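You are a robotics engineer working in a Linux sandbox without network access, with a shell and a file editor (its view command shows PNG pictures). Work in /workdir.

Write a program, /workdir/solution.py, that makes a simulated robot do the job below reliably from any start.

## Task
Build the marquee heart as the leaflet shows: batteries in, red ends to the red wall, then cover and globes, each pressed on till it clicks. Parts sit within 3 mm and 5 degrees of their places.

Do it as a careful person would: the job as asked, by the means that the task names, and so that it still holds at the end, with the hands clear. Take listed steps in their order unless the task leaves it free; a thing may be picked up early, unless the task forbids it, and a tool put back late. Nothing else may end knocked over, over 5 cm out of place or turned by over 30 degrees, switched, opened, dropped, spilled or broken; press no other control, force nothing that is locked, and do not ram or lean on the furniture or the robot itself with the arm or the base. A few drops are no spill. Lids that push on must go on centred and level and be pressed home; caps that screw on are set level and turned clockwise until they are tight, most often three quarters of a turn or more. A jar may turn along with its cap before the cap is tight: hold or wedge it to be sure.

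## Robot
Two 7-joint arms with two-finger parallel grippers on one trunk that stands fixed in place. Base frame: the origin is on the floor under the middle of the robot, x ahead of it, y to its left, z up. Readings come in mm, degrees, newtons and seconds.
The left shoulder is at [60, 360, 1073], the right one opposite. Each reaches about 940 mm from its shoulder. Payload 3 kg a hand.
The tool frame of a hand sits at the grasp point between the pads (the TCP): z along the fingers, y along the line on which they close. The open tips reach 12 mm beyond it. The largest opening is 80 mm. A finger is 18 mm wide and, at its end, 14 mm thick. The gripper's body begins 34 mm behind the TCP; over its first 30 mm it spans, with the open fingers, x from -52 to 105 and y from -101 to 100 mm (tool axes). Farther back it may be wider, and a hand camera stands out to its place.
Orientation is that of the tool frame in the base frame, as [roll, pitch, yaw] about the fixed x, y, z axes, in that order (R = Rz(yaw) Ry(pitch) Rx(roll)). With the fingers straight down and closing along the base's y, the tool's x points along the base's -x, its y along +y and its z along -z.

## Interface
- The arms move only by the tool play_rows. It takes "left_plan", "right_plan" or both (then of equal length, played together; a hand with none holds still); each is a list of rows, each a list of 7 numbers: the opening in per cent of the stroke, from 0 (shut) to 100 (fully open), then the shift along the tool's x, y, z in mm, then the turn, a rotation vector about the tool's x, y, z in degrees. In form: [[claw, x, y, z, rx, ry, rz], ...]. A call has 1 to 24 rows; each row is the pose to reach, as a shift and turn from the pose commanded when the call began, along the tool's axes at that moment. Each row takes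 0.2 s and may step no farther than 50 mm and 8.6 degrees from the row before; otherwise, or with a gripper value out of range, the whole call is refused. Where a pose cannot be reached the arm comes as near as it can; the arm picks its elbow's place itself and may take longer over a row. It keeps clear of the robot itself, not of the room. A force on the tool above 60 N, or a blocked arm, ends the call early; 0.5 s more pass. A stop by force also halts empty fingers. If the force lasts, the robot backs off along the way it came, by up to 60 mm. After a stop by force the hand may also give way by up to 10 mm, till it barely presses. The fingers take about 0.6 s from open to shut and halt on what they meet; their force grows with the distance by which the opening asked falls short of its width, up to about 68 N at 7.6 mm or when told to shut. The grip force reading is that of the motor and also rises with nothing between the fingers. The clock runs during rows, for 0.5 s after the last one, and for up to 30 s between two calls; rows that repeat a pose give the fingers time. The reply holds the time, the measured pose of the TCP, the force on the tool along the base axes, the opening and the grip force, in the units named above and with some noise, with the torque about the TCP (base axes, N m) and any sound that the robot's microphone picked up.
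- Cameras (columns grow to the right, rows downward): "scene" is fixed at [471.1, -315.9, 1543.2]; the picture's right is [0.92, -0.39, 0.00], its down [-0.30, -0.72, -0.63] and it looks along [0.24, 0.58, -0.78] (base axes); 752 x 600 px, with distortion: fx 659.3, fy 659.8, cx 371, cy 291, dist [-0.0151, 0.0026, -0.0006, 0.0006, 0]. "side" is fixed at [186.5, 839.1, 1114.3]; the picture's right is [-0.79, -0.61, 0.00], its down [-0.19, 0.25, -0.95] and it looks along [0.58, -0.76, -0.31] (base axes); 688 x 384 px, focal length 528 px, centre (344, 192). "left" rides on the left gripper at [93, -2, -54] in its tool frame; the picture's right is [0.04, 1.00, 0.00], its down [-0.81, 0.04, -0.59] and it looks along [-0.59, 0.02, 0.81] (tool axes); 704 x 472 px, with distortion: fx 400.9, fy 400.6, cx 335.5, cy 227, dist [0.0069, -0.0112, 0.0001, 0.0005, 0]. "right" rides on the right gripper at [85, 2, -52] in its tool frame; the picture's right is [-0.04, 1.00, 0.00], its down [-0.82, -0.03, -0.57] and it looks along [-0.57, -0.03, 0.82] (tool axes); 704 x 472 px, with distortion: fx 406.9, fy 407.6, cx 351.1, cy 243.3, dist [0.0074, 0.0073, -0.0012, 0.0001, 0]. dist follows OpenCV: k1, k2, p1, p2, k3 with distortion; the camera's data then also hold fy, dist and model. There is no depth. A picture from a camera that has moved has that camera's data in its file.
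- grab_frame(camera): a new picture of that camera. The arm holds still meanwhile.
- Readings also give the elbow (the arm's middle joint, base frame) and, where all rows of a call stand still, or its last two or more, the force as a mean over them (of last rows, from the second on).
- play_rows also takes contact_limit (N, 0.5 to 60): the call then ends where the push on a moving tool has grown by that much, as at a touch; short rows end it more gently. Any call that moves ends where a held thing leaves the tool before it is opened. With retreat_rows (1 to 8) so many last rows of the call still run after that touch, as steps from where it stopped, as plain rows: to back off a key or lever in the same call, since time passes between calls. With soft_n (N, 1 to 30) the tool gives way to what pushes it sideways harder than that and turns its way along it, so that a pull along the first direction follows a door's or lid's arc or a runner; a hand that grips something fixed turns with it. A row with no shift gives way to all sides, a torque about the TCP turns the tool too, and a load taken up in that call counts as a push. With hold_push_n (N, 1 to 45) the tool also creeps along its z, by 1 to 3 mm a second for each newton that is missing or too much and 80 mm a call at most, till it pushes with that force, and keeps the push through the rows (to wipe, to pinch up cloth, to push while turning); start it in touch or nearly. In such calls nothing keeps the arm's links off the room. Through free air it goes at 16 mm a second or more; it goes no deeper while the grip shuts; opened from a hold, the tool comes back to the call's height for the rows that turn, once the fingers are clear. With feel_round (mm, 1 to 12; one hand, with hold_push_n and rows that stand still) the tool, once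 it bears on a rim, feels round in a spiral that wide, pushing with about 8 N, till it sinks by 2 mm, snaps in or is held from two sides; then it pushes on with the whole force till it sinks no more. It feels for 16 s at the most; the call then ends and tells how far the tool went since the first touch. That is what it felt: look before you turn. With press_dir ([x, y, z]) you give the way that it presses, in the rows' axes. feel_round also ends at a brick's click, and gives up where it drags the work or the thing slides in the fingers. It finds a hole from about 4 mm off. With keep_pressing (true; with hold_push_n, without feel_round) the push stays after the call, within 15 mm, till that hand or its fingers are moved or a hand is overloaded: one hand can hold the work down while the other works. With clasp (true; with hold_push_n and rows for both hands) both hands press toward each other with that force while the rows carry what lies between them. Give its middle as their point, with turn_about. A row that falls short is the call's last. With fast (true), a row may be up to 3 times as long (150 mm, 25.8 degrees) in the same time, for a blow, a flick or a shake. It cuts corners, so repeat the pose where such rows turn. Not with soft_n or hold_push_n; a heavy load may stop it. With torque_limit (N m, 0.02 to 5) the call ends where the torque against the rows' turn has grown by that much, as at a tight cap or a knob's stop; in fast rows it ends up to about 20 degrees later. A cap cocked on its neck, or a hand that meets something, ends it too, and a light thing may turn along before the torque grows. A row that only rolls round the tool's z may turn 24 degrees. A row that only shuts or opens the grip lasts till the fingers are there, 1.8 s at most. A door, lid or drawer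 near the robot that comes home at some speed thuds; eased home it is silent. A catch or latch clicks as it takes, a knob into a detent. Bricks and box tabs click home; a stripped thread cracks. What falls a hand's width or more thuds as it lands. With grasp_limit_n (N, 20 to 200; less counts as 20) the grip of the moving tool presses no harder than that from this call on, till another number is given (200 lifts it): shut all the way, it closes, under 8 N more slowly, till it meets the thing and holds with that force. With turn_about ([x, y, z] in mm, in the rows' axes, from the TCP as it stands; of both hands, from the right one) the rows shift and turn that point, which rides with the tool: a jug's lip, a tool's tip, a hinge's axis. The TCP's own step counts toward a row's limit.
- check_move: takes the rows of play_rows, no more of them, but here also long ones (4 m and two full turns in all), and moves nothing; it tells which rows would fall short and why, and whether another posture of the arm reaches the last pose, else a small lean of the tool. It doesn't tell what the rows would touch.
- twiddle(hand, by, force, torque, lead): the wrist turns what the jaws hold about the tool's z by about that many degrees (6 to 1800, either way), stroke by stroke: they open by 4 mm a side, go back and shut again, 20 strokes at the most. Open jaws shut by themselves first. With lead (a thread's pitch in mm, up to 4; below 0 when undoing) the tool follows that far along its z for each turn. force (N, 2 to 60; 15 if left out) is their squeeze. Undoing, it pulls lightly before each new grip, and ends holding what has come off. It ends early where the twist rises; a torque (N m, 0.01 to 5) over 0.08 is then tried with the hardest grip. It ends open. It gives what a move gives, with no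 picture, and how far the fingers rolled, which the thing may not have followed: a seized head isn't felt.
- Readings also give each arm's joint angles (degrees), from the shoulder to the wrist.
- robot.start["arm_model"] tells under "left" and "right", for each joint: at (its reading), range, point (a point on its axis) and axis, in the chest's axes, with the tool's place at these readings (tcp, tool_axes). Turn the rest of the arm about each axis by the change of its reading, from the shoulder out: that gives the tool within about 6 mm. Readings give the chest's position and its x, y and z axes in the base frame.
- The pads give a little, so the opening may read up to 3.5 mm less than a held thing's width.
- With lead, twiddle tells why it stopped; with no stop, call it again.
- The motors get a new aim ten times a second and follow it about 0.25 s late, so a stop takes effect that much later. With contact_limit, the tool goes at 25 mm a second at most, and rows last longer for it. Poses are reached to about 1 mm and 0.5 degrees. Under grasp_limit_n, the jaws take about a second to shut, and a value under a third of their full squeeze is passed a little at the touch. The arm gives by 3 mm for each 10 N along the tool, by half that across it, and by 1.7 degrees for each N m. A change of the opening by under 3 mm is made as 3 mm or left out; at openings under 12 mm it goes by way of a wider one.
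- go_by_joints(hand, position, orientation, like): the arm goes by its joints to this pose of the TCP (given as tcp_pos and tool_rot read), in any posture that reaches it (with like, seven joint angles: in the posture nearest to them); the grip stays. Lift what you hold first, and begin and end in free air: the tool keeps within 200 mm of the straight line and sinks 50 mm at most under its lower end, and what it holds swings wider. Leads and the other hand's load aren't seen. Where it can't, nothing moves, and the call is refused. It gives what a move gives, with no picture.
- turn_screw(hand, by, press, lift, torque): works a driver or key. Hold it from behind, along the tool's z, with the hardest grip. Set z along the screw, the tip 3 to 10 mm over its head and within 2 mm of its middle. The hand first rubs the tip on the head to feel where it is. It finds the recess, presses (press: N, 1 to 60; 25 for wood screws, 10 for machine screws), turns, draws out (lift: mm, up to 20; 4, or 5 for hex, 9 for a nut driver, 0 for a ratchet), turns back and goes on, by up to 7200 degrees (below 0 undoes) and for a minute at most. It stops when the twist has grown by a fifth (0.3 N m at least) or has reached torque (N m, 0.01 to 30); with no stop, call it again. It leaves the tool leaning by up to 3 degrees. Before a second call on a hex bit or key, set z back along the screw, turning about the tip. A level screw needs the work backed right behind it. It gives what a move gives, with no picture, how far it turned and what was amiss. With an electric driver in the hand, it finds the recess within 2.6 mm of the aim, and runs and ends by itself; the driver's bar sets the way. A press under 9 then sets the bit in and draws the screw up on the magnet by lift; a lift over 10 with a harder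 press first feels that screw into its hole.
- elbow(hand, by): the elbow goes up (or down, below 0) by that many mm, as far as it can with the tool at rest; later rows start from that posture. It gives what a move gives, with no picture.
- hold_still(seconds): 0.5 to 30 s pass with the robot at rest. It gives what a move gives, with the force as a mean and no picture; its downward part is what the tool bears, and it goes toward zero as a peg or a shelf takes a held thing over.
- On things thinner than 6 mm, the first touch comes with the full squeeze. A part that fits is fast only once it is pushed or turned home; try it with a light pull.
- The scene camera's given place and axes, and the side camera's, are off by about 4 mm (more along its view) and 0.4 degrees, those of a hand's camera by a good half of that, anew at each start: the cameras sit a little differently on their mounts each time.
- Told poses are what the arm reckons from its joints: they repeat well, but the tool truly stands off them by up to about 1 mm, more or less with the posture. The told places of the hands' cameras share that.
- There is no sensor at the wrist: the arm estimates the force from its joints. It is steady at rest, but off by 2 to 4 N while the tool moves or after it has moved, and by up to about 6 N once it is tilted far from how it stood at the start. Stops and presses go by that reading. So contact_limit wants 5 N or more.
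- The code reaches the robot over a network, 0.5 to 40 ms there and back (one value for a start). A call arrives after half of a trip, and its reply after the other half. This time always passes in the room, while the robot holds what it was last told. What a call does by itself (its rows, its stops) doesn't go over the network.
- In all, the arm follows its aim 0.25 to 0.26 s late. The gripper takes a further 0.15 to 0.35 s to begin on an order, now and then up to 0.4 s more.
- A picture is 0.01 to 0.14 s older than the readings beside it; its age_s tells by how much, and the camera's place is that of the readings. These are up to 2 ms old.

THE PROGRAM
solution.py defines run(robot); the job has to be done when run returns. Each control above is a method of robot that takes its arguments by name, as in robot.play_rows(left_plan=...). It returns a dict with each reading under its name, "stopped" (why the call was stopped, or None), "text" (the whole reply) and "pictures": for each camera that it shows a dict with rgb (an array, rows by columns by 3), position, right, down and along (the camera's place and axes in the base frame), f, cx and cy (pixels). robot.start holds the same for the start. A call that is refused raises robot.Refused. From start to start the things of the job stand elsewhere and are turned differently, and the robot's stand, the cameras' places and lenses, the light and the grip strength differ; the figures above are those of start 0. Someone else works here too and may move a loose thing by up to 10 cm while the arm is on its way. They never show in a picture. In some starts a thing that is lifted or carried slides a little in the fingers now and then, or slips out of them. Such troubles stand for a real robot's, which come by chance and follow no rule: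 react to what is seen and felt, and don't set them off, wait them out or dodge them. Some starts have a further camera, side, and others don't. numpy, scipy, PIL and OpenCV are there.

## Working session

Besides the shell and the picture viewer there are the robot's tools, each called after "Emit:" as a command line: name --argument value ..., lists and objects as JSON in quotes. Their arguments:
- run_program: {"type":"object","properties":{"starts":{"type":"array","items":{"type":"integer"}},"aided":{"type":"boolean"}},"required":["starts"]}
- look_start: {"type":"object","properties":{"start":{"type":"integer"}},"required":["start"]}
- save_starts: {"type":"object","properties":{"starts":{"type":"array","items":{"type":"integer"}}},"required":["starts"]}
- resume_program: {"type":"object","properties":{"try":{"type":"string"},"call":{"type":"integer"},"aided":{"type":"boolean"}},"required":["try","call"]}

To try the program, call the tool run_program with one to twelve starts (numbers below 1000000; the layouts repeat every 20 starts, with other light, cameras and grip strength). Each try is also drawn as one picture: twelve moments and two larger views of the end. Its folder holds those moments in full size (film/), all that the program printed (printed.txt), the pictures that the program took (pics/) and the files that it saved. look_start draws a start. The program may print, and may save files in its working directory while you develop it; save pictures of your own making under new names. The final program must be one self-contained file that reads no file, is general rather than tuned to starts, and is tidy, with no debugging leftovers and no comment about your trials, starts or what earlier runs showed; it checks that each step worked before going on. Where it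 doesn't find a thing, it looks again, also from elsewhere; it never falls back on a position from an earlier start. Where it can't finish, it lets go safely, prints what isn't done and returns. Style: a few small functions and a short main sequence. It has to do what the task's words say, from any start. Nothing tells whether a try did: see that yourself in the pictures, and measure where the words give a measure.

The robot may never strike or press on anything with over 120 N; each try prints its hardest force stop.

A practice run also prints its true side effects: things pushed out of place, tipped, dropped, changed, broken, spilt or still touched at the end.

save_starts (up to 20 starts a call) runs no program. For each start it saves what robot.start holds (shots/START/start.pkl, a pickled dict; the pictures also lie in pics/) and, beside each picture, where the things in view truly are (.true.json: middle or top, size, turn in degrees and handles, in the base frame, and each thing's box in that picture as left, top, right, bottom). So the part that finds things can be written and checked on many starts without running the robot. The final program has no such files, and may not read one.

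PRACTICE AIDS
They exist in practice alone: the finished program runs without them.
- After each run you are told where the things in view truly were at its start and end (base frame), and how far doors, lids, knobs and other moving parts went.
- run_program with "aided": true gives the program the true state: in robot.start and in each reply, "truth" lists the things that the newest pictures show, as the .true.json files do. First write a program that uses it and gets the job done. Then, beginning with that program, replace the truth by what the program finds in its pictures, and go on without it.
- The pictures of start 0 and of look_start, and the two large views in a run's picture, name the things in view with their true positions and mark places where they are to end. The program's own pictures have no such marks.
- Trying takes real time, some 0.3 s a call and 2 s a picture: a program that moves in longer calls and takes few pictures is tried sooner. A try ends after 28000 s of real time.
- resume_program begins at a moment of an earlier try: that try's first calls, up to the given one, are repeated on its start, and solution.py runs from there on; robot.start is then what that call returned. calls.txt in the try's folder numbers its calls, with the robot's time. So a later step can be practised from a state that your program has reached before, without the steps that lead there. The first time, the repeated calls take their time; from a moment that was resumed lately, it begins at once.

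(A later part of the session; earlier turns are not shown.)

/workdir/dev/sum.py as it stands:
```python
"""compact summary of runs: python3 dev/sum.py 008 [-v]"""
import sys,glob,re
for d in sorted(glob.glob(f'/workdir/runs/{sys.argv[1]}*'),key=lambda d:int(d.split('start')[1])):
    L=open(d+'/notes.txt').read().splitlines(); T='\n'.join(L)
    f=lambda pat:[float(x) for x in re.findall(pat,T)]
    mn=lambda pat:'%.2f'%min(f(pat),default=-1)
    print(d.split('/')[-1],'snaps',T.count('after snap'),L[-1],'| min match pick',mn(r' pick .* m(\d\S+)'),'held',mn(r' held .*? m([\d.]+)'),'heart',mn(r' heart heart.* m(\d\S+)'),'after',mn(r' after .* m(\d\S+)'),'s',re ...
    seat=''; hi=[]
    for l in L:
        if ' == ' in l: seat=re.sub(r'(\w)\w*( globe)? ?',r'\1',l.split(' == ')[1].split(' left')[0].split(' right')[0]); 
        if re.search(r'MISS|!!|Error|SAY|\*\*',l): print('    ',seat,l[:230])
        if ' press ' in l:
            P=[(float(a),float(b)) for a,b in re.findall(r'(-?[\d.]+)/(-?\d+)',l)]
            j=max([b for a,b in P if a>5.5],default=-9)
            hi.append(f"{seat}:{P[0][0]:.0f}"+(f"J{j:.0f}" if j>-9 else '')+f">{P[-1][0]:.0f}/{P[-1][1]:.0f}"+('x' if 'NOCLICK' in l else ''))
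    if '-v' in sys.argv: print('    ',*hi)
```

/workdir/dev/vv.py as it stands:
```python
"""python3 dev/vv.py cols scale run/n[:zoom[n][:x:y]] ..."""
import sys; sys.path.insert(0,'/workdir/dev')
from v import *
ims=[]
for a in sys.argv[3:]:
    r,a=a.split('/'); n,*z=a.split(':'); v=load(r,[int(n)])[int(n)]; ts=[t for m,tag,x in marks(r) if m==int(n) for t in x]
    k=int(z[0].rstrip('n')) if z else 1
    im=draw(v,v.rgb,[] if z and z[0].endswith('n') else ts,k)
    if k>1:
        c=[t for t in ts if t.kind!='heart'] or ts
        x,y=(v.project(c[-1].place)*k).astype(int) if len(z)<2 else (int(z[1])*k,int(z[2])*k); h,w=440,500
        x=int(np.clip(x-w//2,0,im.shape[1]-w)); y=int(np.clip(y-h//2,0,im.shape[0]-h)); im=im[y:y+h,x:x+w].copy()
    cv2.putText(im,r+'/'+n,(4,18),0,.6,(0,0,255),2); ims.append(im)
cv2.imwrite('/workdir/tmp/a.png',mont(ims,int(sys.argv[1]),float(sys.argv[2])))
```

Emit:
run_program --starts '[204,118,201,228,229,230,231,232,233,234,235,236]'

```text
start 204: the program ran to its end; ended at 558 s after 473 calls; force stops 0; side effects: none; picture: runs/028_start204/film.png
truly, at the start (base frame, mm): battery middle [618.0, 28.0, 745.0], turned -137.0 degrees; battery middle [645.0, -1.0, 745.0], turned -137.0 degrees; battery cover middle [485.0, -454.0, 741.0], turned 81.0 degrees; white globe middle [748.0, 53.0, 755.0], turned -92.0 degrees; white globe middle [760.0, -4.0, 755.0], turned -25.0 degrees; white globe middle [806.0, 65.0, 755.0], turned -39.0 degrees; white globe middle [817.0, 7.0, 755.0], turned -91.0 degrees; gold globe middle [632.0, -410.0, 755.0], turned 20.0 degrees; gold globe middle [634.0, -468.0, 755.0], turned 17.0 degrees; gold globe middle [691.0, -408.0, 755.0], turned -31.0 degrees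; gold globe middle [693.0, -466.0, 755.0], turned -35.0 degrees; battery rest middle [631.0, 14.0, 738.0], turned -137.0 degrees; globe holder middle [783.0, 30.0, 736.0], turned -79.0 degrees; globe holder middle [662.0, -438.0, 736.0], turned -88.0 degrees; marquee heart middle [668.0, -207.0, 743.0], turned -55.0 degrees; sugar tin middle [784.0, 264.0, 739.0], turned -125.0 degrees
truly, at the end (base frame, mm): battery middle [690.0, -194.0, 752.0], turned -55.0 degrees; battery middle [668.0, -210.0, 754.0], turned -54.0 degrees; battery cover middle [679.0, -202.0, 753.0], turned 125.0 degrees; white globe middle [761.0, -269.0, 765.0], turned -116.0 degrees; white globe middle [724.0, -171.0, 765.0], turned -37.0 degrees; white globe middle [644.0, -103.0, 765.0], turned -65.0 degrees; white globe middle [611.0, -250.0, 765.0], turned -131.0 degrees; gold globe middle [710.0, -104.0, 765.0], turned 40.0 degrees; gold globe middle [622.0, -175.0, 765.0], turned 52.0 degrees; gold globe middle [782.0, -206.0, 765.0], turned -25.0 degrees; gold globe middle [685.0, -265.0, 765.0], turned -60.0 degrees; globe holder middle [662.0, -438.0, 736.0], turned -88.0 degrees; pink mailer left front ear middle [714.0, 514.0, 732.0], turned to -0.0 degrees (shut 90.0, open 0.0)
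truly, parts that move: pink mailer front wall turns from 90 (shut) to 0 (open) degrees: 0 at the start, 0 to 0 on the way, 0 at the end; pink mailer left front ear turns from 90 (shut) to 0 (open) degrees: -0 at the start, -0 to -0 on the way, -0 at the end; pink mailer left inner wall turns from 90 (shut) to 0 (open) degrees: -0 at the start, -0 to -0 on the way, -0 at the end; pink mailer right front ear turns from 90 (shut) to 0 (open) degrees: -0 at the start, -0 to -0 on the way, -0 at the end; pink mailer left wall top turns from 90 (shut) to 0 (open) degrees: -0 at the start, -0 to -0 on the way, -0 at the end; pink mailer left outer wall turns from 90 (shut) to 0 (open) degrees: -0 at the start, -0 to -0 on the way, -0 at the end; pink mailer right inner wall turns from 90 (shut) to 0 (open) degrees: 0 at the start, 0 to 0 on the way, 0 at the end

start 118: the program ran to its end; ended at 542 s after 461 calls; force stops 0; side effects: none; picture: runs/028_start118/film.png
truly, at the start (base frame, mm): battery middle [638.0, 45.0, 756.0], turned 93.0 degrees; battery middle [679.0, 47.0, 756.0], turned 93.0 degrees; battery cover middle [544.0, -409.0, 753.0], turned 162.0 degrees; white globe middle [684.0, -416.0, 767.0], turned 154.0 degrees; white globe middle [716.0, -495.0, 767.0], turned 151.0 degrees; white globe middle [843.0, 32.0, 767.0], turned -38.0 degrees; white globe middle [740.0, -440.0, 767.0], turned 80.0 degrees; gold globe middle [783.0, 37.0, 767.0], turned 37.0 degrees; gold globe middle [660.0, -472.0, 767.0], turned -74.0 degrees; gold globe middle [838.0, -28.0, 767.0], turned 22.0 degrees; gold globe middle [777.0, -23.0, 767.0], turned 143.0 degrees; battery rest middle [659.0, 46.0, 749.0], turned -87.0 degrees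; marquee heart middle [697.0, -155.0, 754.0], turned -146.0 degrees; globe holder middle [810.0, 4.0, 747.0], turned -95.0 degrees; sugar tin middle [749.0, 273.0, 750.0], turned -151.0 degrees
truly, at the end (base frame, mm): battery middle [691.0, -148.0, 764.0], turned -146.0 degrees; battery middle [707.0, -172.0, 764.0], turned -148.0 degrees; battery cover middle [699.0, -160.0, 765.0], turned -147.0 degrees; white globe middle [730.0, -208.0, 777.0], turned 142.0 degrees; white globe middle [803.0, -127.0, 777.0], turned -86.0 degrees; white globe middle [652.0, -88.0, 777.0], turned -66.0 degrees; white globe middle [626.0, -242.0, 777.0], turned -172.0 degrees; gold globe middle [634.0, -164.0, 777.0], turned 25.0 degrees; gold globe middle [691.0, -267.0, 777.0], turned -56.0 degrees; gold globe middle [729.0, -102.0, 777.0], turned 40.0 degrees; gold globe middle [799.0, -196.0, 777.0], turned 131.0 degrees; globe holder middle [700.0, -456.0, 747.0], turned -113.0 degrees
truly, parts that move: pink mailer right front ear turns from 90 (shut) to 0 (open) degrees: -0 at the start, -0 to -0 on the way, -0 at the end; pink mailer right inner wall turns from 90 (shut) to 0 (open) degrees: 0 at the start, 0 to 0 on the way, 0 at the end; pink mailer right wall top turns from 90 (shut) to 0 (open) degrees: 0 at the start, 0 to 0 on the way, 0 at the end; pink mailer right outer wall turns from 90 (shut) to 0 (open) degrees: -0 at the start, -0 to -0 on the way, -0 at the end; pink mailer front wall turns from 90 (shut) to 0 (open) degrees: 0 at the start, 0 to 0 on the way, 0 at the end

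start 201: the program ran to its end; ended at 450 s after 377 calls; force stops 0; side effects: none; picture: runs/028_start201/film.png
truly, at the start (base frame, mm): battery middle [607.0, -99.0, 760.0], turned 81.0 degrees; battery middle [565.0, -93.0, 760.0], turned 81.0 degrees; battery cover middle [592.0, 401.0, 756.0], turned 18.0 degrees; white globe middle [790.0, -88.0, 770.0], turned -12.0 degrees; white globe middle [776.0, -29.0, 770.0], turned 22.0 degrees; white globe middle [776.0, 434.0, 770.0], turned -153.0 degrees; white globe middle [717.0, -43.0, 770.0], turned -107.0 degrees; gold globe middle [802.0, 379.0, 770.0], turned 56.0 degrees; gold globe middle [731.0, -102.0, 770.0], turned 121.0 degrees; gold globe middle [747.0, 353.0, 770.0], turned -30.0 degrees; gold globe middle [721.0, 408.0, 770.0], turned -95.0 degrees; battery rest middle [586.0, -96.0, 752.0], turned 81.0 degrees; pink mailer right front ear middle [482.0, 785.0, 746.0], turned to -0.0 degrees (shut 90.0, open 0.0); pink mailer right inner wall middle [520.0, 667.0, 746.0], turned to 0.0 degrees (shut 90.0, open 0.0); pink mailer right wall top middle [538.0, 699.0, 746.0], turned to 0.0 degrees (shut 90.0, open 0.0); pink mailer right outer wall middle [556.0, 731.0, 746.0], turned to -0.0 degrees (shut 90.0, open 0.0)
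truly, at the end (base frame, mm): battery middle [739.0, 143.0, 767.0], turned -30.0 degrees; battery middle [725.0, 119.0, 767.0], turned -30.0 degrees; battery cover middle [732.0, 131.0, 768.0], turned -30.0 degrees; white globe middle [688.0, 57.0, 780.0], turned 2.0 degrees; white globe middle [761.0, 180.0, 780.0], turned 67.0 degrees; white globe middle [656.0, 210.0, 780.0], turned -168.0 degrees; white globe middle [838.0, 102.0, 780.0], turned -92.0 degrees; gold globe middle [831.0, 171.0, 780.0], turned 41.0 degrees; gold globe middle [667.0, 132.0, 780.0], turned 134.0 degrees; gold globe middle [764.0, 74.0, 780.0], turned -60.0 degrees; gold globe middle [720.0, 237.0, 780.0], turned -110.0 degrees; sugar tin middle [626.0, 633.0, 754.0], turned -113.0 degrees; pink mailer right inner wall middle [520.0, 667.0, 746.0], turned to 0.0 degrees (shut 90.0, open 0.0); pink mailer right back ear middle [641.0, 695.0, 746.0], turned to 0.0 degrees (shut 90.0, open 0.0); pink mailer right outer wall middle [556.0, 731.0, 746.0], turned to -0.0 degrees (shut 90.0, open 0.0); pink mailer right lid wing middle [726.0, 657.0, 746.0], turned to 0.0 degrees (shut 90.0, open 0.0)
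truly, parts that move: pink mailer right front ear turns from 90 (shut) to 0 (open) degrees: -0 at the start, -0 to -0 on the way, -0 at the end; pink mailer right inner wall turns from 90 (shut) to 0 (open) degrees: 0 at the start, 0 to 0 on the way, 0 at the end; pink mailer right wall top turns from 90 (shut) to 0 (open) degrees: 0 at the start, 0 to 0 on the way, 0 at the end; pink mailer right outer wall turns from 90 (shut) to 0 (open) degrees: -0 at the start, -0 to -0 on the way, -0 at the end; pink mailer right back ear turns from 90 (shut) to 0 (open) degrees: 0 at the start, 0 to 0 on the way, 0 at the end; pink mailer right lid wing turns from 90 (shut) to 0 (open) degrees: 0 at the start, 0 to 0 on the way, 0 at the end; pink mailer tuck flap turns from 90 (shut) to 0 (open) degrees: -0 at the start, -0 to -0 on the way, -0 at the end

start 228: the program ran to its end; ended at 464 s after 381 calls; force stops 0; side effects: none; picture: runs/028_start228/film.png
truly, at the start (base frame, mm): 
truly, at the end (base frame, mm):

start 229: the program ran to its end; ended at 529 s after 458 calls; force stops 0; side effects: none; picture: runs/028_start229/film.png
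truly, at the start (base frame, mm): battery middle [631.0, 267.0, 745.0], turned -103.0 degrees; battery middle [670.0, 258.0, 745.0], turned -103.0 degrees; battery cover middle [646.0, -261.0, 742.0], turned 153.0 degrees; white globe middle [765.0, 292.0, 756.0], turned 112.0 degrees; white globe middle [765.0, -301.0, 756.0], turned 147.0 degrees; white globe middle [822.0, 278.0, 756.0], turned 126.0 degrees; white globe middle [800.0, -226.0, 756.0], turned 61.0 degrees; gold globe middle [745.0, -246.0, 756.0], turned -73.0 degrees; gold globe middle [821.0, -281.0, 756.0], turned -78.0 degrees; gold globe middle [808.0, 221.0, 756.0], turned -141.0 degrees; gold globe middle [751.0, 235.0, 756.0], turned 10.0 degrees; battery rest middle [650.0, 263.0, 738.0], turned -103.0 degrees; marquee heart middle [714.0, 2.0, 744.0], turned -100.0 degrees; globe holder middle [786.0, 256.0, 736.0], turned -104.0 degrees; sugar tin middle [629.0, 419.0, 740.0], turned -73.0 degrees; globe holder middle [783.0, -264.0, 736.0], turned -70.0 degrees
truly, at the end (base frame, mm): battery middle [709.0, 2.0, 753.0], turned -100.0 degrees; battery middle [736.0, -3.0, 753.0], turned -100.0 degrees; battery cover middle [723.0, 0.0, 754.0], turned -101.0 degrees; white globe middle [769.0, 95.0, 765.0], turned 102.0 degrees; white globe middle [732.0, -106.0, 765.0], turned 166.0 degrees; white globe middle [777.0, -11.0, 765.0], turned 116.0 degrees; white globe middle [641.0, 15.0, 765.0], turned 80.0 degrees; gold globe middle [682.0, -49.0, 765.0], turned -68.0 degrees; gold globe middle [793.0, -77.0, 765.0], turned -58.0 degrees; gold globe middle [702.0, 59.0, 765.0], turned -150.0 degrees; gold globe middle [815.0, 46.0, 765.0], turned -1.0 degrees; pink mailer right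 front ear middle [555.0, 584.0, 732.0], turned to -0.0 degrees (shut 90.0, open 0.0); pink mailer right outer wall middle [633.0, 634.0, 732.0], turned to -0.0 degrees (shut 90.0, open 0.0); pink mailer right wall top middle [656.0, 606.0, 732.0], turned to 0.0 degrees (shut 90.0, open 0.0); pink mailer right inner wall middle [679.0, 578.0, 732.0], turned to 0.0 degrees (shut 90.0, open 0.0); sugar tin middle [629.0, 419.0, 740.0], turned -73.0 degrees
truly, parts that move: pink mailer right inner wall turns from 90 (shut) to 0 (open) degrees: 0 at the start, 0 to 0 on the way, 0 at the end; pink mailer right wall top turns from 90 (shut) to 0 (open) degrees: 0 at the start, 0 to 0 on the way, 0 at the end; pink mailer right front ear turns from 90 (shut) to 0 (open) degrees: -0 at the start, -0 to -0 on the way, -0 at the end; pink mailer right outer wall turns from 90 (shut) to 0 (open) degrees: -0 at the start, -0 to -0 on the way, -0 at the end; pink mailer front wall turns from 90 (shut) to 0 (open) degrees: 0 at the start, 0 to 0 on the way, 0 at the end

start 230: the program ran to its end; ended at 420 s after 350 calls; force stops 0; side effects: none; picture: runs/028_start230/film.png
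truly, at the start (base frame, mm): battery middle [630.0, -234.0, 761.0], turned 47.0 degrees; battery middle [600.0, -206.0, 761.0], turned 47.0 degrees; battery cover middle [682.0, 216.0, 757.0], turned -17.0 degrees; white globe middle [776.0, -272.0, 772.0], turned 44.0 degrees; white globe middle [767.0, 131.0, 772.0], turned -87.0 degrees; white globe middle [716.0, -261.0, 772.0], turned -88.0 degrees; white globe middle [705.0, -321.0, 772.0], turned -157.0 degrees; gold globe middle [827.0, 128.0, 772.0], turned 99.0 degrees; gold globe middle [765.0, -332.0, 772.0], turned -111.0 degrees; gold globe middle [770.0, 192.0, 772.0], turned -5.0 degrees; gold globe middle [830.0, 189.0, 772.0], turned -7.0 degrees; globe holder middle [798.0, 160.0, 752.0], turned -93.0 degrees; sugar tin middle [784.0, 353.0, 756.0], turned 100.0 degrees; battery rest middle [616.0, -221.0, 754.0], turned 47.0 degrees; marquee heart middle [755.0, -41.0, 759.0], turned -96.0 degrees; globe holder middle [741.0, -296.0, 752.0], turned -100.0 degrees
truly, at the end (base frame, mm): battery middle [744.0, -41.0, 769.0], turned -96.0 degrees; battery middle [772.0, -44.0, 769.0], turned -96.0 degrees; battery cover middle [758.0, -42.0, 769.0], turned -96.0 degrees; white globe middle [776.0, -151.0, 782.0], turned 53.0 degrees; white globe middle [798.0, 60.0, 782.0], turned -93.0 degrees; white globe middle [673.0, -33.0, 782.0], turned -78.0 degrees; white globe middle [815.0, -48.0, 782.0], turned -132.0 degrees; gold globe middle [850.0, 13.0, 782.0], turned 93.0 degrees; gold globe middle [836.0, -116.0, 782.0], turned -87.0 degrees; gold globe middle [732.0, 17.0, 782.0], turned -13.0 degrees; gold globe middle [720.0, -95.0, 782.0], turned -14.0 degrees; pink mailer right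 inner wall middle [643.0, 646.0, 747.0], turned to 0.0 degrees (shut 90.0, open 0.0); pink mailer right wall top middle [674.0, 665.0, 747.0], turned to 0.0 degrees (shut 90.0, open 0.0); pink mailer right outer wall middle [705.0, 685.0, 747.0], turned to -0.0 degrees (shut 90.0, open 0.0); pink mailer right back ear middle [763.0, 614.0, 747.0], turned to 0.0 degrees (shut 90.0, open 0.0); pink mailer right front ear middle [665.0, 768.0, 747.0], turned to -0.0 degrees (shut 90.0, open 0.0)
truly, parts that move: pink mailer right lid wing turns from 90 (shut) to 0 (open) degrees: 0 at the start, 0 to 0 on the way, 0 at the end; pink mailer right inner wall turns from 90 (shut) to 0 (open) degrees: 0 at the start, 0 to 0 on the way, 0 at the end; pink mailer right wall top turns from 90 (shut) to 0 (open) degrees: 0 at the start, 0 to 0 on the way, 0 at the end; pink mailer right outer wall turns from 90 (shut) to 0 (open) degrees: -0 at the start, -0 to -0 on the way, -0 at the end; pink mailer right back ear turns from 90 (shut) to 0 (open) degrees: 0 at the start, 0 to 0 on the way, 0 at the end; pink mailer right front ear turns from 90 (shut) to 0 (open) degrees: -0 at the start, -0 to -0 on the way, -0 at the end

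start 231: the program ran to its end; ended at 603 s after 490 calls; force stops 0; side effects: none; picture: runs/028_start231/film.png
truly, at the start (base frame, mm): battery middle [673.0, 199.0, 753.0], turned -150.0 degrees; battery middle [693.0, 165.0, 753.0], turned -150.0 degrees; battery cover middle [589.0, -349.0, 750.0], turned -137.0 degrees; white globe middle [763.0, 123.0, 764.0], turned 96.0 degrees; white globe middle [771.0, -342.0, 764.0], turned 170.0 degrees; white globe middle [821.0, 122.0, 764.0], turned 62.0 degrees; white globe middle [820.0, 64.0, 764.0], turned -13.0 degrees; gold globe middle [713.0, -336.0, 764.0], turned -169.0 degrees; gold globe middle [707.0, -394.0, 764.0], turned -59.0 degrees; gold globe middle [762.0, 65.0, 764.0], turned 139.0 degrees; gold globe middle [765.0, -400.0, 764.0], turned -176.0 degrees; pink mailer right front ear middle [626.0, 547.0, 740.0], turned to -0.0 degrees (shut 90.0, open 0.0); pink mailer front wall middle [654.0, 660.0, 740.0], turned to 0.0 degrees (shut 90.0, open 0.0); pink mailer right wall top middle [703.0, 478.0, 740.0], turned to 0.0 degrees (shut 90.0, open 0.0); pink mailer right outer wall middle [712.0, 514.0, 740.0], turned to -0.0 degrees (shut 90.0, open 0.0); pink mailer right inner wall middle [694.0, 443.0, 740.0], turned to 0.0 degrees (shut 90.0, open 0.0)
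truly, at the end (base frame, mm): battery middle [698.0, -94.0, 761.0], turned -75.0 degrees; battery middle [672.0, -101.0, 761.0], turned -75.0 degrees; battery cover middle [685.0, -98.0, 762.0], turned -75.0 degrees; white globe middle [685.0, 8.0, 773.0], turned 82.0 degrees; white globe middle [739.0, -188.0, 773.0], turned -175.0 degrees; white globe middle [738.0, -83.0, 773.0], turned 61.0 degrees; white globe middle [606.0, -120.0, 773.0], turned -27.0 degrees; gold globe middle [641.0, -53.0, 773.0], turned -139.0 degrees; gold globe middle [781.0, -136.0, 773.0], turned -44.0 degrees; gold globe middle [747.0, -16.0, 773.0], turned 109.0 degrees; gold globe middle [670.0, -158.0, 773.0], turned -147.0 degrees; pink mailer right front ear middle [626.0, 547.0, 740.0], turned to -0.0 degrees (shut 90.0, open 0.0); pink mailer front wall middle [654.0, 660.0, 740.0], turned to 0.0 degrees (shut 90.0, open 0.0); pink mailer right outer wall middle [712.0, 514.0, 740.0], turned to -0.0 degrees (shut 90.0, open 0.0); pink mailer right wall top middle [703.0, 478.0, 740.0], turned to 0.0 degrees (shut 90.0, open 0.0); pink mailer right inner wall middle [694.0, 443.0, 740.0], turned to 0.0 degrees (shut 90.0, open 0.0)
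truly, parts that move: pink mailer right front ear turns from 90 (shut) to 0 (open) degrees: -0 at the start, -0 to -0 on the way, -0 at the end; pink mailer front wall turns from 90 (shut) to 0 (open) degrees: 0 at the start, 0 to 0 on the way, 0 at the end; pink mailer right wall top turns from 90 (shut) to 0 (open) degrees: 0 at the start, 0 to 0 on the way, 0 at the end; pink mailer right outer wall turns from 90 (shut) to 0 (open) degrees: -0 at the start, -0 to -0 on the way, -0 at the end; pink mailer right inner wall turns from 90 (shut) to 0 (open) degrees: 0 at the start, 0 to 0 on the way, 0 at the end

start 232: the program ran to its end; ended at 531 s after 429 calls; force stops 0; side effects: none; picture: runs/028_start232/film.png
truly, at the start (base frame, mm): battery middle [649.0, -235.0, 748.0], turned 110.0 degrees; battery middle [610.0, -249.0, 748.0], turned 110.0 degrees; battery cover middle [604.0, 215.0, 744.0], turned 25.0 degrees; white globe middle [826.0, -273.0, 759.0], turned 148.0 degrees; white globe middle [805.0, 176.0, 759.0], turned 105.0 degrees; white globe middle [853.0, 249.0, 759.0], turned -12.0 degrees; white globe middle [866.0, 188.0, 759.0], turned 51.0 degrees; gold globe middle [793.0, 236.0, 759.0], turned 170.0 degrees; gold globe middle [768.0, -294.0, 759.0], turned -173.0 degrees; gold globe middle [806.0, -215.0, 759.0], turned -44.0 degrees; gold globe middle [747.0, -235.0, 759.0], turned 61.0 degrees; battery rest middle [630.0, -242.0, 740.0], turned 110.0 degrees; globe holder middle [787.0, -254.0, 739.0], turned -70.0 degrees; marquee heart middle [702.0, -32.0, 746.0], turned -101.0 degrees; globe holder middle [829.0, 212.0, 739.0], turned -79.0 degrees; sugar tin middle [691.0, 460.0, 743.0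], turned -38.0 degrees
truly, at the end (base frame, mm): battery middle [718.0, -36.0, 756.0], turned -101.0 degrees; battery middle [690.0, -30.0, 756.0], turned -101.0 degrees; battery cover middle [704.0, -33.0, 757.0], turned -102.0 degrees; white globe middle [711.0, -144.0, 769.0], turned 167.0 degrees; white globe middle [618.0, -14.0, 769.0], turned 93.0 degrees; white globe middle [756.0, 66.0, 769.0], turned -24.0 degrees; white globe middle [761.0, -45.0, 769.0], turned 24.0 degrees; gold globe middle [803.0, 14.0, 769.0], turned 159.0 degrees; gold globe middle [775.0, -115.0, 769.0], turned -154.0 degrees; gold globe middle [684.0, 31.0, 769.0], turned -40.0 degrees; gold globe middle [660.0, -82.0, 769.0], turned 79.0 degrees; pink mailer right wall top middle [580.0, 542.0, 734.0], turned to 0.0 degrees (shut 90.0, open 0.0); pink mailer right outer wall middle [603.0, 570.0, 734.0], turned to -0.0 degrees (shut 90.0, open 0.0); pink mailer right inner wall middle [556.0, 514.0, 734.0], turned to 0.0 degrees (shut 90.0, open 0.0); pink mailer right front ear middle [541.0, 637.0, 734.0], turned to -0.0 degrees (shut 90.0, open 0.0); pink mailer right back ear middle [680.0, 519.0, 734.0], turned to 0.0 degrees (shut 90.0, open 0.0)
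truly, parts that move: pink mailer right inner wall turns from 90 (shut) to 0 (open) degrees: 0 at the start, 0 to 0 on the way, 0 at the end; pink mailer right wall top turns from 90 (shut) to 0 (open) degrees: 0 at the start, 0 to 0 on the way, 0 at the end; pink mailer right back ear turns from 90 (shut) to 0 (open) degrees: 0 at the start, 0 to 0 on the way, 0 at the end; pink mailer right lid wing turns from 90 (shut) to 0 (open) degrees: 0 at the start, 0 to 0 on the way, 0 at the end; pink mailer right outer wall turns from 90 (shut) to 0 (open) degrees: -0 at the start, -0 to -0 on the way, -0 at the end; pink mailer right front ear turns from 90 (shut) to 0 (open) degrees: -0 at the start, -0 to -0 on the way, -0 at the end; pink mailer tuck flap turns from 90 (shut) to 0 (open) degrees: -0 at the start, -0 to -0 on the way, -0 at the end; pink mailer front wall turns from 90 (shut) to 0 (open) degrees: 0 at the start, 0 to 0 on the way, 0 at the end

start 233: the program ran to its end; ended at 564 s after 452 calls; force stops 0; side effects: none; picture: runs/028_start233/film.png
truly, at the start (base frame, mm): battery middle [580.0, 170.0, 749.0], turned 98.0 degrees; battery middle [619.0, 175.0, 749.0], turned 98.0 degrees; battery cover middle [543.0, -195.0, 746.0], turned 9.0 degrees; white globe middle [614.0, -269.0, 759.0], turned 61.0 degrees; white globe middle [672.0, -262.0, 759.0], turned -10.0 degrees; white globe middle [719.0, 221.0, 759.0], turned 128.0 degrees; white globe middle [775.0, 206.0, 759.0], turned 140.0 degrees; gold globe middle [734.0, 277.0, 759.0], turned -130.0 degrees; gold globe middle [621.0, -327.0, 759.0], turned -94.0 degrees; gold globe middle [790.0, 262.0, 759.0], turned 62.0 degrees; gold globe middle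 [679.0, -320.0, 759.0], turned -66.0 degrees; battery rest middle [599.0, 172.0, 742.0], turned -82.0 degrees; globe holder middle [646.0, -294.0, 740.0], turned -83.0 degrees; marquee heart middle [743.0, -9.0, 747.0], turned -99.0 degrees; globe holder middle [754.0, 242.0, 740.0], turned -105.0 degrees
truly, at the end (base frame, mm): battery middle [735.0, -9.0, 757.0], turned -100.0 degrees; battery middle [761.0, -14.0, 756.0], turned -100.0 degrees; battery cover middle [748.0, -12.0, 757.0], turned 81.0 degrees; white globe middle [759.0, -115.0, 769.0], turned 67.0 degrees; white globe middle [801.0, -20.0, 769.0], turned -4.0 degrees; white globe middle [792.0, 83.0, 769.0], turned 120.0 degrees; white globe middle [667.0, 2.0, 769.0], turned 131.0 degrees; gold globe middle [838.0, 36.0, 769.0], turned -169.0 degrees; gold globe middle [818.0, -85.0, 769.0], turned -73.0 degrees; gold globe middle [726.0, 47.0, 769.0], turned 37.0 degrees; gold globe middle [709.0, -60.0, 769.0], turned -45.0 degrees; pink mailer right wall top middle [715.0, 554.0, 736.0], turned to 0.0 degrees (shut 90.0, open 0.0); pink mailer right inner wall middle [717.0, 518.0, 736.0], turned to 0.0 degrees (shut 90.0, open 0.0)
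truly, parts that move: pink mailer right inner wall turns from 90 (shut) to 0 (open) degrees: 0 at the start, 0 to 0 on the way, 0 at the end; pink mailer right wall top turns from 90 (shut) to 0 (open) degrees: 0 at the start, 0 to 0 on the way, 0 at the end; pink mailer right front ear turns from 90 (shut) to 0 (open) degrees: -0 at the start, -0 to -0 on the way, -0 at the end; pink mailer right outer wall turns from 90 (shut) to 0 (open) degrees: -0 at the start, -0 to -0 on the way, -0 at the end; pink mailer front wall turns from 90 (shut) to 0 (open) degrees: 0 at the start, 0 to 0 on the way, 0 at the end

start 234: the program ran to its end; ended at 424 s after 346 calls; force stops 0; side effects: none; picture: runs/028_start234/film.png
truly, at the start (base frame, mm): battery middle [586.0, 243.0, 754.0], turned -89.0 degrees; battery middle [625.0, 244.0, 754.0], turned -89.0 degrees; battery cover middle [613.0, -159.0, 750.0], turned 8.0 degrees; white globe middle [724.0, 239.0, 764.0], turned -148.0 degrees; white globe middle [699.0, -213.0, 764.0], turned -20.0 degrees; white globe middle [799.0, 208.0, 764.0], turned 159.0 degrees; white globe middle [756.0, -210.0, 764.0], turned -86.0 degrees; gold globe middle [746.0, 186.0, 764.0], turned 121.0 degrees; gold globe middle [702.0, -270.0, 764.0], turned 123.0 degrees; gold globe middle [760.0, -267.0, 764.0], turned -86.0 degrees; gold globe middle [778.0, 261.0, 764.0], turned -96.0 degrees; battery rest middle [605.0, 244.0, 747.0], turned -89.0 degrees; globe holder middle [762.0, 224.0, 745.0], turned -68.0 degrees; sugar tin middle [699.0, 444.0, 749.0], turned -137.0 degrees; marquee heart middle [712.0, -3.0, 752.0], turned -54.0 degrees; globe holder middle [729.0, -240.0, 745.0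], turned -87.0 degrees
truly, at the end (base frame, mm): battery middle [710.0, -7.0, 761.0], turned -53.0 degrees; battery middle [731.0, 9.0, 761.0], turned -53.0 degrees; battery cover middle [720.0, 1.0, 762.0], turned -54.0 degrees; white globe middle [683.0, 98.0, 773.0], turned -157.0 degrees; white globe middle [803.0, -63.0, 773.0], turned -13.0 degrees; white globe middle [655.0, -48.0, 773.0], turned 60.0 degrees; white globe middle [764.0, 33.0, 773.0], turned -60.0 degrees; gold globe middle [728.0, -61.0, 773.0], turned 83.0 degrees; gold globe middle [822.0, 0.0, 773.0], turned 148.0 degrees; gold globe middle [664.0, 26.0, 773.0], turned -51.0 degrees; gold globe middle [749.0, 98.0, 773.0], turned 151.0 degrees; pink mailer right front ear middle [634.0, 596.0, 741.0], turned to -0.0 degrees (shut 90.0, open 0.0); pink mailer front wall middle [593.0, 705.0, 741.0], turned to 0.0 degrees (shut 90.0, open 0.0); sugar tin middle [699.0, 444.0, 749.0], turned -137.0 degrees; pink mailer right outer wall middle [724.0, 617.0, 741.0], turned to -0.0 degrees (shut 90.0, open 0.0); pink mailer right wall top middle [736.0, 583.0, 741.0], turned to 0.0 degrees (shut 90.0, open 0.0)
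truly, parts that move: pink mailer right inner wall turns from 90 (shut) to 0 (open) degrees: 0 at the start, 0 to 0 on the way, 0 at the end; pink mailer right front ear turns from 90 (shut) to 0 (open) degrees: -0 at the start, -0 to -0 on the way, -0 at the end; pink mailer front wall turns from 90 (shut) to 0 (open) degrees: 0 at the start, 0 to 0 on the way, 0 at the end; pink mailer right outer wall turns from 90 (shut) to 0 (open) degrees: -0 at the start, -0 to -0 on the way, -0 at the end; pink mailer right wall top turns from 90 (shut) to 0 (open) degrees: 0 at the start, 0 to 0 on the way, 0 at the end

start 235: the program ran to its end; ended at 376 s after 325 calls; force stops 0; side effects: none; picture: runs/028_start235/film.png
truly, at the start (base frame, mm): battery middle [646.0, 302.0, 764.0], turned -115.0 degrees; battery middle [684.0, 284.0, 764.0], turned -115.0 degrees; battery cover middle [572.0, -213.0, 760.0], turned 126.0 degrees; white globe middle [782.0, 298.0, 775.0], turned -106.0 degrees; white globe middle [753.0, -192.0, 775.0], turned 42.0 degrees; white globe middle [746.0, -253.0, 775.0], turned -7.0 degrees; white globe middle [839.0, 233.0, 775.0], turned -69.0 degrees; gold globe middle [692.0, -185.0, 775.0], turned 172.0 degrees; gold globe middle [778.0, 237.0, 775.0], turned -142.0 degrees; gold globe middle [685.0, -246.0, 775.0], turned 112.0 degrees; gold globe middle [843.0, 294.0, 775.0], turned -136.0 degrees; globe holder middle [719.0, -219.0, 755.0], turned -97.0 degrees; marquee heart middle [718.0, 71.0, 762.0], turned -147.0 degrees; battery rest middle [664.0, 294.0, 757.0], turned -115.0 degrees; leaflet middle [998.0, -102.0, 881.0], turned -101.0 degrees
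truly, at the end (base frame, mm): battery middle [713.0, 77.0, 772.0], turned -147.0 degrees; battery middle [729.0, 53.0, 772.0], turned -147.0 degrees; battery cover middle [721.0, 65.0, 773.0], turned -147.0 degrees; white globe middle [752.0, 17.0, 785.0], turned -148.0 degrees; white globe middle [647.0, -18.0, 785.0], turned 61.0 degrees; white globe middle [673.0, 138.0, 785.0], turned 10.0 degrees; white globe middle [827.0, 99.0, 785.0], turned -85.0 degrees; gold globe middle [713.0, -43.0, 785.0], turned -170.0 degrees; gold globe middle [751.0, 124.0, 785.0], turned -123.0 degrees; gold globe middle [655.0, 61.0, 785.0], turned 130.0 degrees; gold globe middle [823.0, 29.0, 785.0], turned -163.0 degrees; sugar tin middle [778.0, 442.0, 759.0], turned -63.0 degrees
truly, parts that move: pink mailer front wall turns from 90 (shut) to 0 (open) degrees: 0 at the start, 0 to 0 on the way, 0 at the end

start 236: the program ran to its end; ended at 455 s after 370 calls; force stops 0; side effects: none; picture: runs/028_start236/film.png
truly, at the start (base frame, mm): battery middle [616.0, 201.0, 751.0], turned 107.0 degrees; battery middle [654.0, 213.0, 751.0], turned 107.0 degrees; battery cover middle [564.0, -269.0, 747.0], turned -6.0 degrees; white globe middle [735.0, 240.0, 761.0], turned -73.0 degrees; white globe middle [746.0, 182.0, 761.0], turned 5.0 degrees; white globe middle [764.0, -269.0, 761.0], turned -126.0 degrees; white globe middle [803.0, 193.0, 761.0], turned -48.0 degrees; gold globe middle [793.0, 251.0, 761.0], turned -65.0 degrees; gold globe middle [767.0, -327.0, 761.0], turned -106.0 degrees; gold globe middle [823.0, -266.0, 761.0], turned -97.0 degrees; gold globe middle [826.0, -324.0, 761.0], turned 165.0 degrees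; battery rest middle [636.0, 206.0, 744.0], turned -73.0 degrees; globe holder middle [769.0, 217.0, 742.0], turned -80.0 degrees; sugar tin middle [669.0, 427.0, 746.0], turned -62.0 degrees; marquee heart middle [685.0, -55.0, 749.0], turned -51.0 degrees; globe holder middle [795.0, -296.0, 742.0], turned -87.0 degrees
truly, at the end (base frame, mm): battery middle [675.0, -59.0, 758.0], turned -51.0 degrees; battery middle [696.0, -42.0, 758.0], turned -51.0 degrees; battery cover middle [685.0, -51.0, 759.0], turned -50.0 degrees; white globe middle [621.0, -103.0, 771.0], turned -94.0 degrees; white globe middle [728.0, -16.0, 771.0], turned 33.0 degrees; white globe middle [772.0, -112.0, 771.0], turned -101.0 degrees; white globe middle [643.0, 46.0, 771.0], turned -54.0 degrees; gold globe middle [696.0, -113.0, 771.0], turned -104.0 degrees; gold globe middle [789.0, -47.0, 771.0], turned -81.0 degrees; gold globe middle [627.0, -28.0, 771.0], turned -71.0 degrees; gold globe middle [709.0, 50.0, 771.0], turned -170.0 degrees; pink mailer right inner wall middle [563.0, 530.0, 738.0], turned to 0.0 degrees (shut 90.0, open 0.0); pink mailer right outer wall middle [598.0, 594.0, 738.0], turned to -0.0 degrees (shut 90.0, open 0.0); pink mailer right front ear middle [523.0, 647.0, 738.0], turned to -0.0 degrees (shut 90.0, open 0.0); pink mailer right back ear middle [683.0, 561.0, 738.0], turned to 0.0 degrees (shut 90.0, open 0.0); sugar tin middle [669.0, 427.0, 746.0], turned -62.0 degrees
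truly, parts that move: pink mailer right inner wall turns from 90 (shut) to 0 (open) degrees: 0 at the start, 0 to 0 on the way, 0 at the end; pink mailer right back ear turns from 90 (shut) to 0 (open) degrees: 0 at the start, 0 to 0 on the way, 0 at the end; pink mailer right lid wing turns from 90 (shut) to 0 (open) degrees: 0 at the start, 0 to 0 on the way, 0 at the end; pink mailer right wall top turns from 90 (shut) to 0 (open) degrees: 0 at the start, 0 to 0 on the way, 0 at the end; pink mailer right outer wall turns from 90 (shut) to 0 (open) degrees: -0 at the start, -0 to -0 on the way, -0 at the end; pink mailer right front ear turns from 90 (shut) to 0 (open) degrees: -0 at the start, -0 to -0 on the way, -0 at the end
```

```bash
cd /workdir && python3 dev/sum.py 028
```

```text
028_start118 snaps 11 c461 t542 end cpu 23.7 | min match pick 0.78 held 0.89 heart 0.89 after 0.82 s ['1.032']
     w2 c201 t239 goal [627.4 -244.5 785.8] rest 0.30 ** nudge [-1.20 -0.00 -0.00]
028_start201 snaps 11 c377 t450 end cpu 21.3 | min match pick 0.78 held 0.72 heart 0.83 after 0.80 s ['1.034']
     w1 c137 t177 ** unwound left [-0.60 -14.0 -19.6 130.6 -11.2 43.6 -163.4] [560.1 560.3 1129.5]
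028_start204 snaps 11 c473 t558 end cpu 25.8 | min match pick 0.92 held 0.82 heart 0.85 after 0.86 s ['1.001']
028_start228 snaps 11 c381 t464 end cpu 22.3 | min match pick 0.82 held 0.84 heart 0.85 after 0.94 s ['1.040']
028_start229 snaps 11 c458 t529 end cpu 22.6 | min match pick 0.87 held 0.87 heart 0.91 after 0.74 s ['0.998']
028_start230 snaps 11 c350 t420 end cpu 20.1 | min match pick 0.85 held 0.88 heart 0.81 after 0.88 s ['1.022']
028_start231 snaps 11 c490 t603 end cpu 23.5 | min match pick 0.95 held 0.80 heart 0.84 after 0.83 s ['0.996']
028_start232 snaps 11 c429 t531 end cpu 22.4 | min match pick 0.88 held 0.72 heart 0.90 after 0.86 s ['1.058']
028_start233 snaps 11 c452 t564 end cpu 23.0 | min match pick 0.96 held 0.91 heart 0.87 after 0.79 s ['0.984']
028_start234 snaps 11 c346 t424 end cpu 19.6 | min match pick 0.84 held 0.82 heart 0.88 after 0.80 s ['0.974']
     g4 c335 t408 held [0.65 0.06 5.2] [0.09 -0.50 0.30] gold[663.6 26.0 794.4] y36.1 m1.00 up[-0.24 0.27 10.0] tilt 2.3 25.4 ** slid #56
028_start235 snaps 11 c325 t376 end cpu 19.4 | min match pick 0.79 held 0.64 heart 0.77 after 0.67 s ['1.047']
     w4 c204 t241 held [0.17 0.11 5.2] [0.21 0.11 0.32] white[826.7 98.2 836.1] y-11.3 m0.87 up[-0.29 0.25 10.0] tilt 2.2 27.2 ** slid #38
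     w4 c208 t244 held [0.11 -0.01 4.9] [-0.06 -0.12 -0.33] white[826.2 101.1 807.3] y-11.2 m0.92 up[-0.15 0.77 10.0] tilt 4.2 27.2 ** slid #39
028_start236 snaps 11 c370 t455 end cpu 20.9 | min match pick 0.88 held 0.74 heart 0.91 after 0.89 s ['0.994']
     g1 c260 t320 held [0.02 -0.38 5.4] [-0.07 -0.48 0.09] gold[696.3 -113.4 791.0] y-35.6 m0.96 up[0.01 0.39 10.0] tilt 2.2 26.2 ** slid #43
```

```bash
cd /workdir && grep -A14 "== battery 2" runs/028_start204/notes.txt | cut -c1-170; grep -E "^c(8[0-9]|9[0-2]) " runs/028_start204/moves.txt | cut -c1-200; python3 dev/vv.py 3 1.1 028_start204/21:3 028_start204/24:3n:370:290 028_start228/-1 2>/dev/null || python3 dev/vv.py 3 1.1 028_start204/20:3n:330:330 028_start204/21:3 028_start204/24:3n:370:290
```

```text
c58 t78 == battery 2 right 2.3 [[168.8 612.4] [68.3 540.2]] -0.00
c62 t83 near battery[645.8 -0.83 744.9] y-136.9 m0.99 #17
c64 t85 pick battery[645.6 -0.75 745.1] y-137.0 m0.97 -0.32 1.00 #17 #18
c68 t90 width 12.2 13.7
c73 t96 held [-0.31 -0.30 8.4] [-0.06 -0.30 -0.25] battery[660.3 -212.3 798.2] y-54.7 m1.00 tilt 0.00 12.2  #19
c73 t96 heart heart[668.8 -207.8 730.9] y-54.6 m0.92 s1.001 [0.31 -1.02 0.23] #19
c77 t99 held [-0.27 -0.24 8.4] [0.03 0.07 -0.01] battery[660.7 -213.6 770.4] y-54.9 m1.00 tilt 0.00 12.2  #20
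c77 t99 heart heart[668.7 -207.7 730.5] y-54.6 m0.87 s1.001 [-0.12 0.10 -0.45] #20
c80 t102 goal [660.2 -214.1 760.9] rest 0.50  [0.00 0.00 0.00]
c87 t109 heart heart[674.1 -204.1 731.0] y-54.7 m0.93 s1.001 [5.4 3.6 0.55] #21
c87 t109 after battery[666.3 -211.7 760.5] y-54.7 m0.86 [0.64 -1.5 7.4] right lean 0.00 58.7 538.3 #21
c91 t114 press 1.1/3 snap eased [0.00 0.00]
c93 t116 after snap
c93 t116 == cover right 1.40 [[86.9 367.4] [69.2 546.1]] 12.0
c97 t120 near cover[485.6 -454.4 741.2] y80.7 m0.98 #22
c80 t101.7 r 1 [0.00 0.04 -0.96 -0.05 0.10 -0.00 0.20]  -> [660.8 -213.7 774.4] [-179.8 0.10 -54.5] [-1.10 -1.5 0.50] 12.2 j7 -100.7  
c81 t103.1 r 4 [0.00 -0.04 0.72 6.9 -0.20 0.20 -0.10] {'contact_limit': 10} -> [659.8 -214.1 767.6] [-179.8 0.10 -54.5] [-0.10 0.10 0.00] 12.2 j7 -100.5  
c82 t104.3 r 1 [19.8 -0.00 0.00 0.00 0.00 0.00 0.00]  -> [659.8 -214.0 767.6] [179.8 -0.20 -54.5] [0.00 0.10 1.30] 16.1 j7 -100.1  
c83 t106.2 r 7 [19.8 0.17 0.17 -50.0 0.00 0.00 0.00]  -> [659.7 -213.8 817.3] [179.8 -0.20 -54.5] [1.30 -0.80 -2.1] 16.1 j7 -101.4  
c84 t107.6 r 1 [0.00 0.06 0.06 -18.2 0.00 0.00 0.00]  -> [659.2 -213.9 835.5] [179.9 -0.30 -54.6] [0.30 -1.20 -1.10] 0.00 j7 -101.7  
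c85 t108.5 r 2 [0.00 0.46 -0.95 0.05 0.12 -0.29 -9.6]  -> [660.7 -214.0 836.0] [-179.8 -0.20 -45.0] [1.10 -1.7 1.9] 0.00 j7 -111.3  
c86 t109.4 r 2 [0.00 -0.61 0.21 24.7 -0.20 -0.20 0.00]  -> [660.2 -214.2 811.6] [-180.0 0.30 -45.1] [-0.10 0.20 0.70] 0.00 j7 -110.8  
c88 t110.7 r 2 [0.00 1.10 -6.7 27.7 -0.00 0.30 -0.10]  -> [665.2 -210.0 783.0] [-179.9 -0.10 -45.1] [0.00 -1.40 0.90] 0.00 j7 -109.4  
c89 t111.4 r 1 [0.00 0.40 -0.22 -0.89 -0.10 -0.10 -0.10]  -> [666.1 -210.3 784.3] [-179.8 -0.10 -45.1] [0.40 -1.30 0.00] 0.00 j7 -109.5  
c90 t112.1 r 1 [0.00 -0.45 0.21 0.41 -0.20 -0.10 -0.10]  -> [665.4 -210.1 784.1] [179.7 0.10 -44.7] [-0.20 -0.90 -0.30] 0.00 j7 -109.8  
c91 t114.1 r 7 [0.00 0.21 -0.21 12.2 0.30 0.10 0.30] {'contact_limit': 10} -> [666.0 -209.4 773.0] [179.7 0.10 -44.7] [-0.80 1.00 3.2] 0.00 j7 -109.5  snap
c92 t114.8 r 1 [0.00 0.38 -0.62 -2.0 0.10 0.06 0.00]  -> [665.9 -209.5 773.1] [179.7 0.10 -44.8] [-0.20 0.00 0.40] 0.00 j7 -109.5  
```

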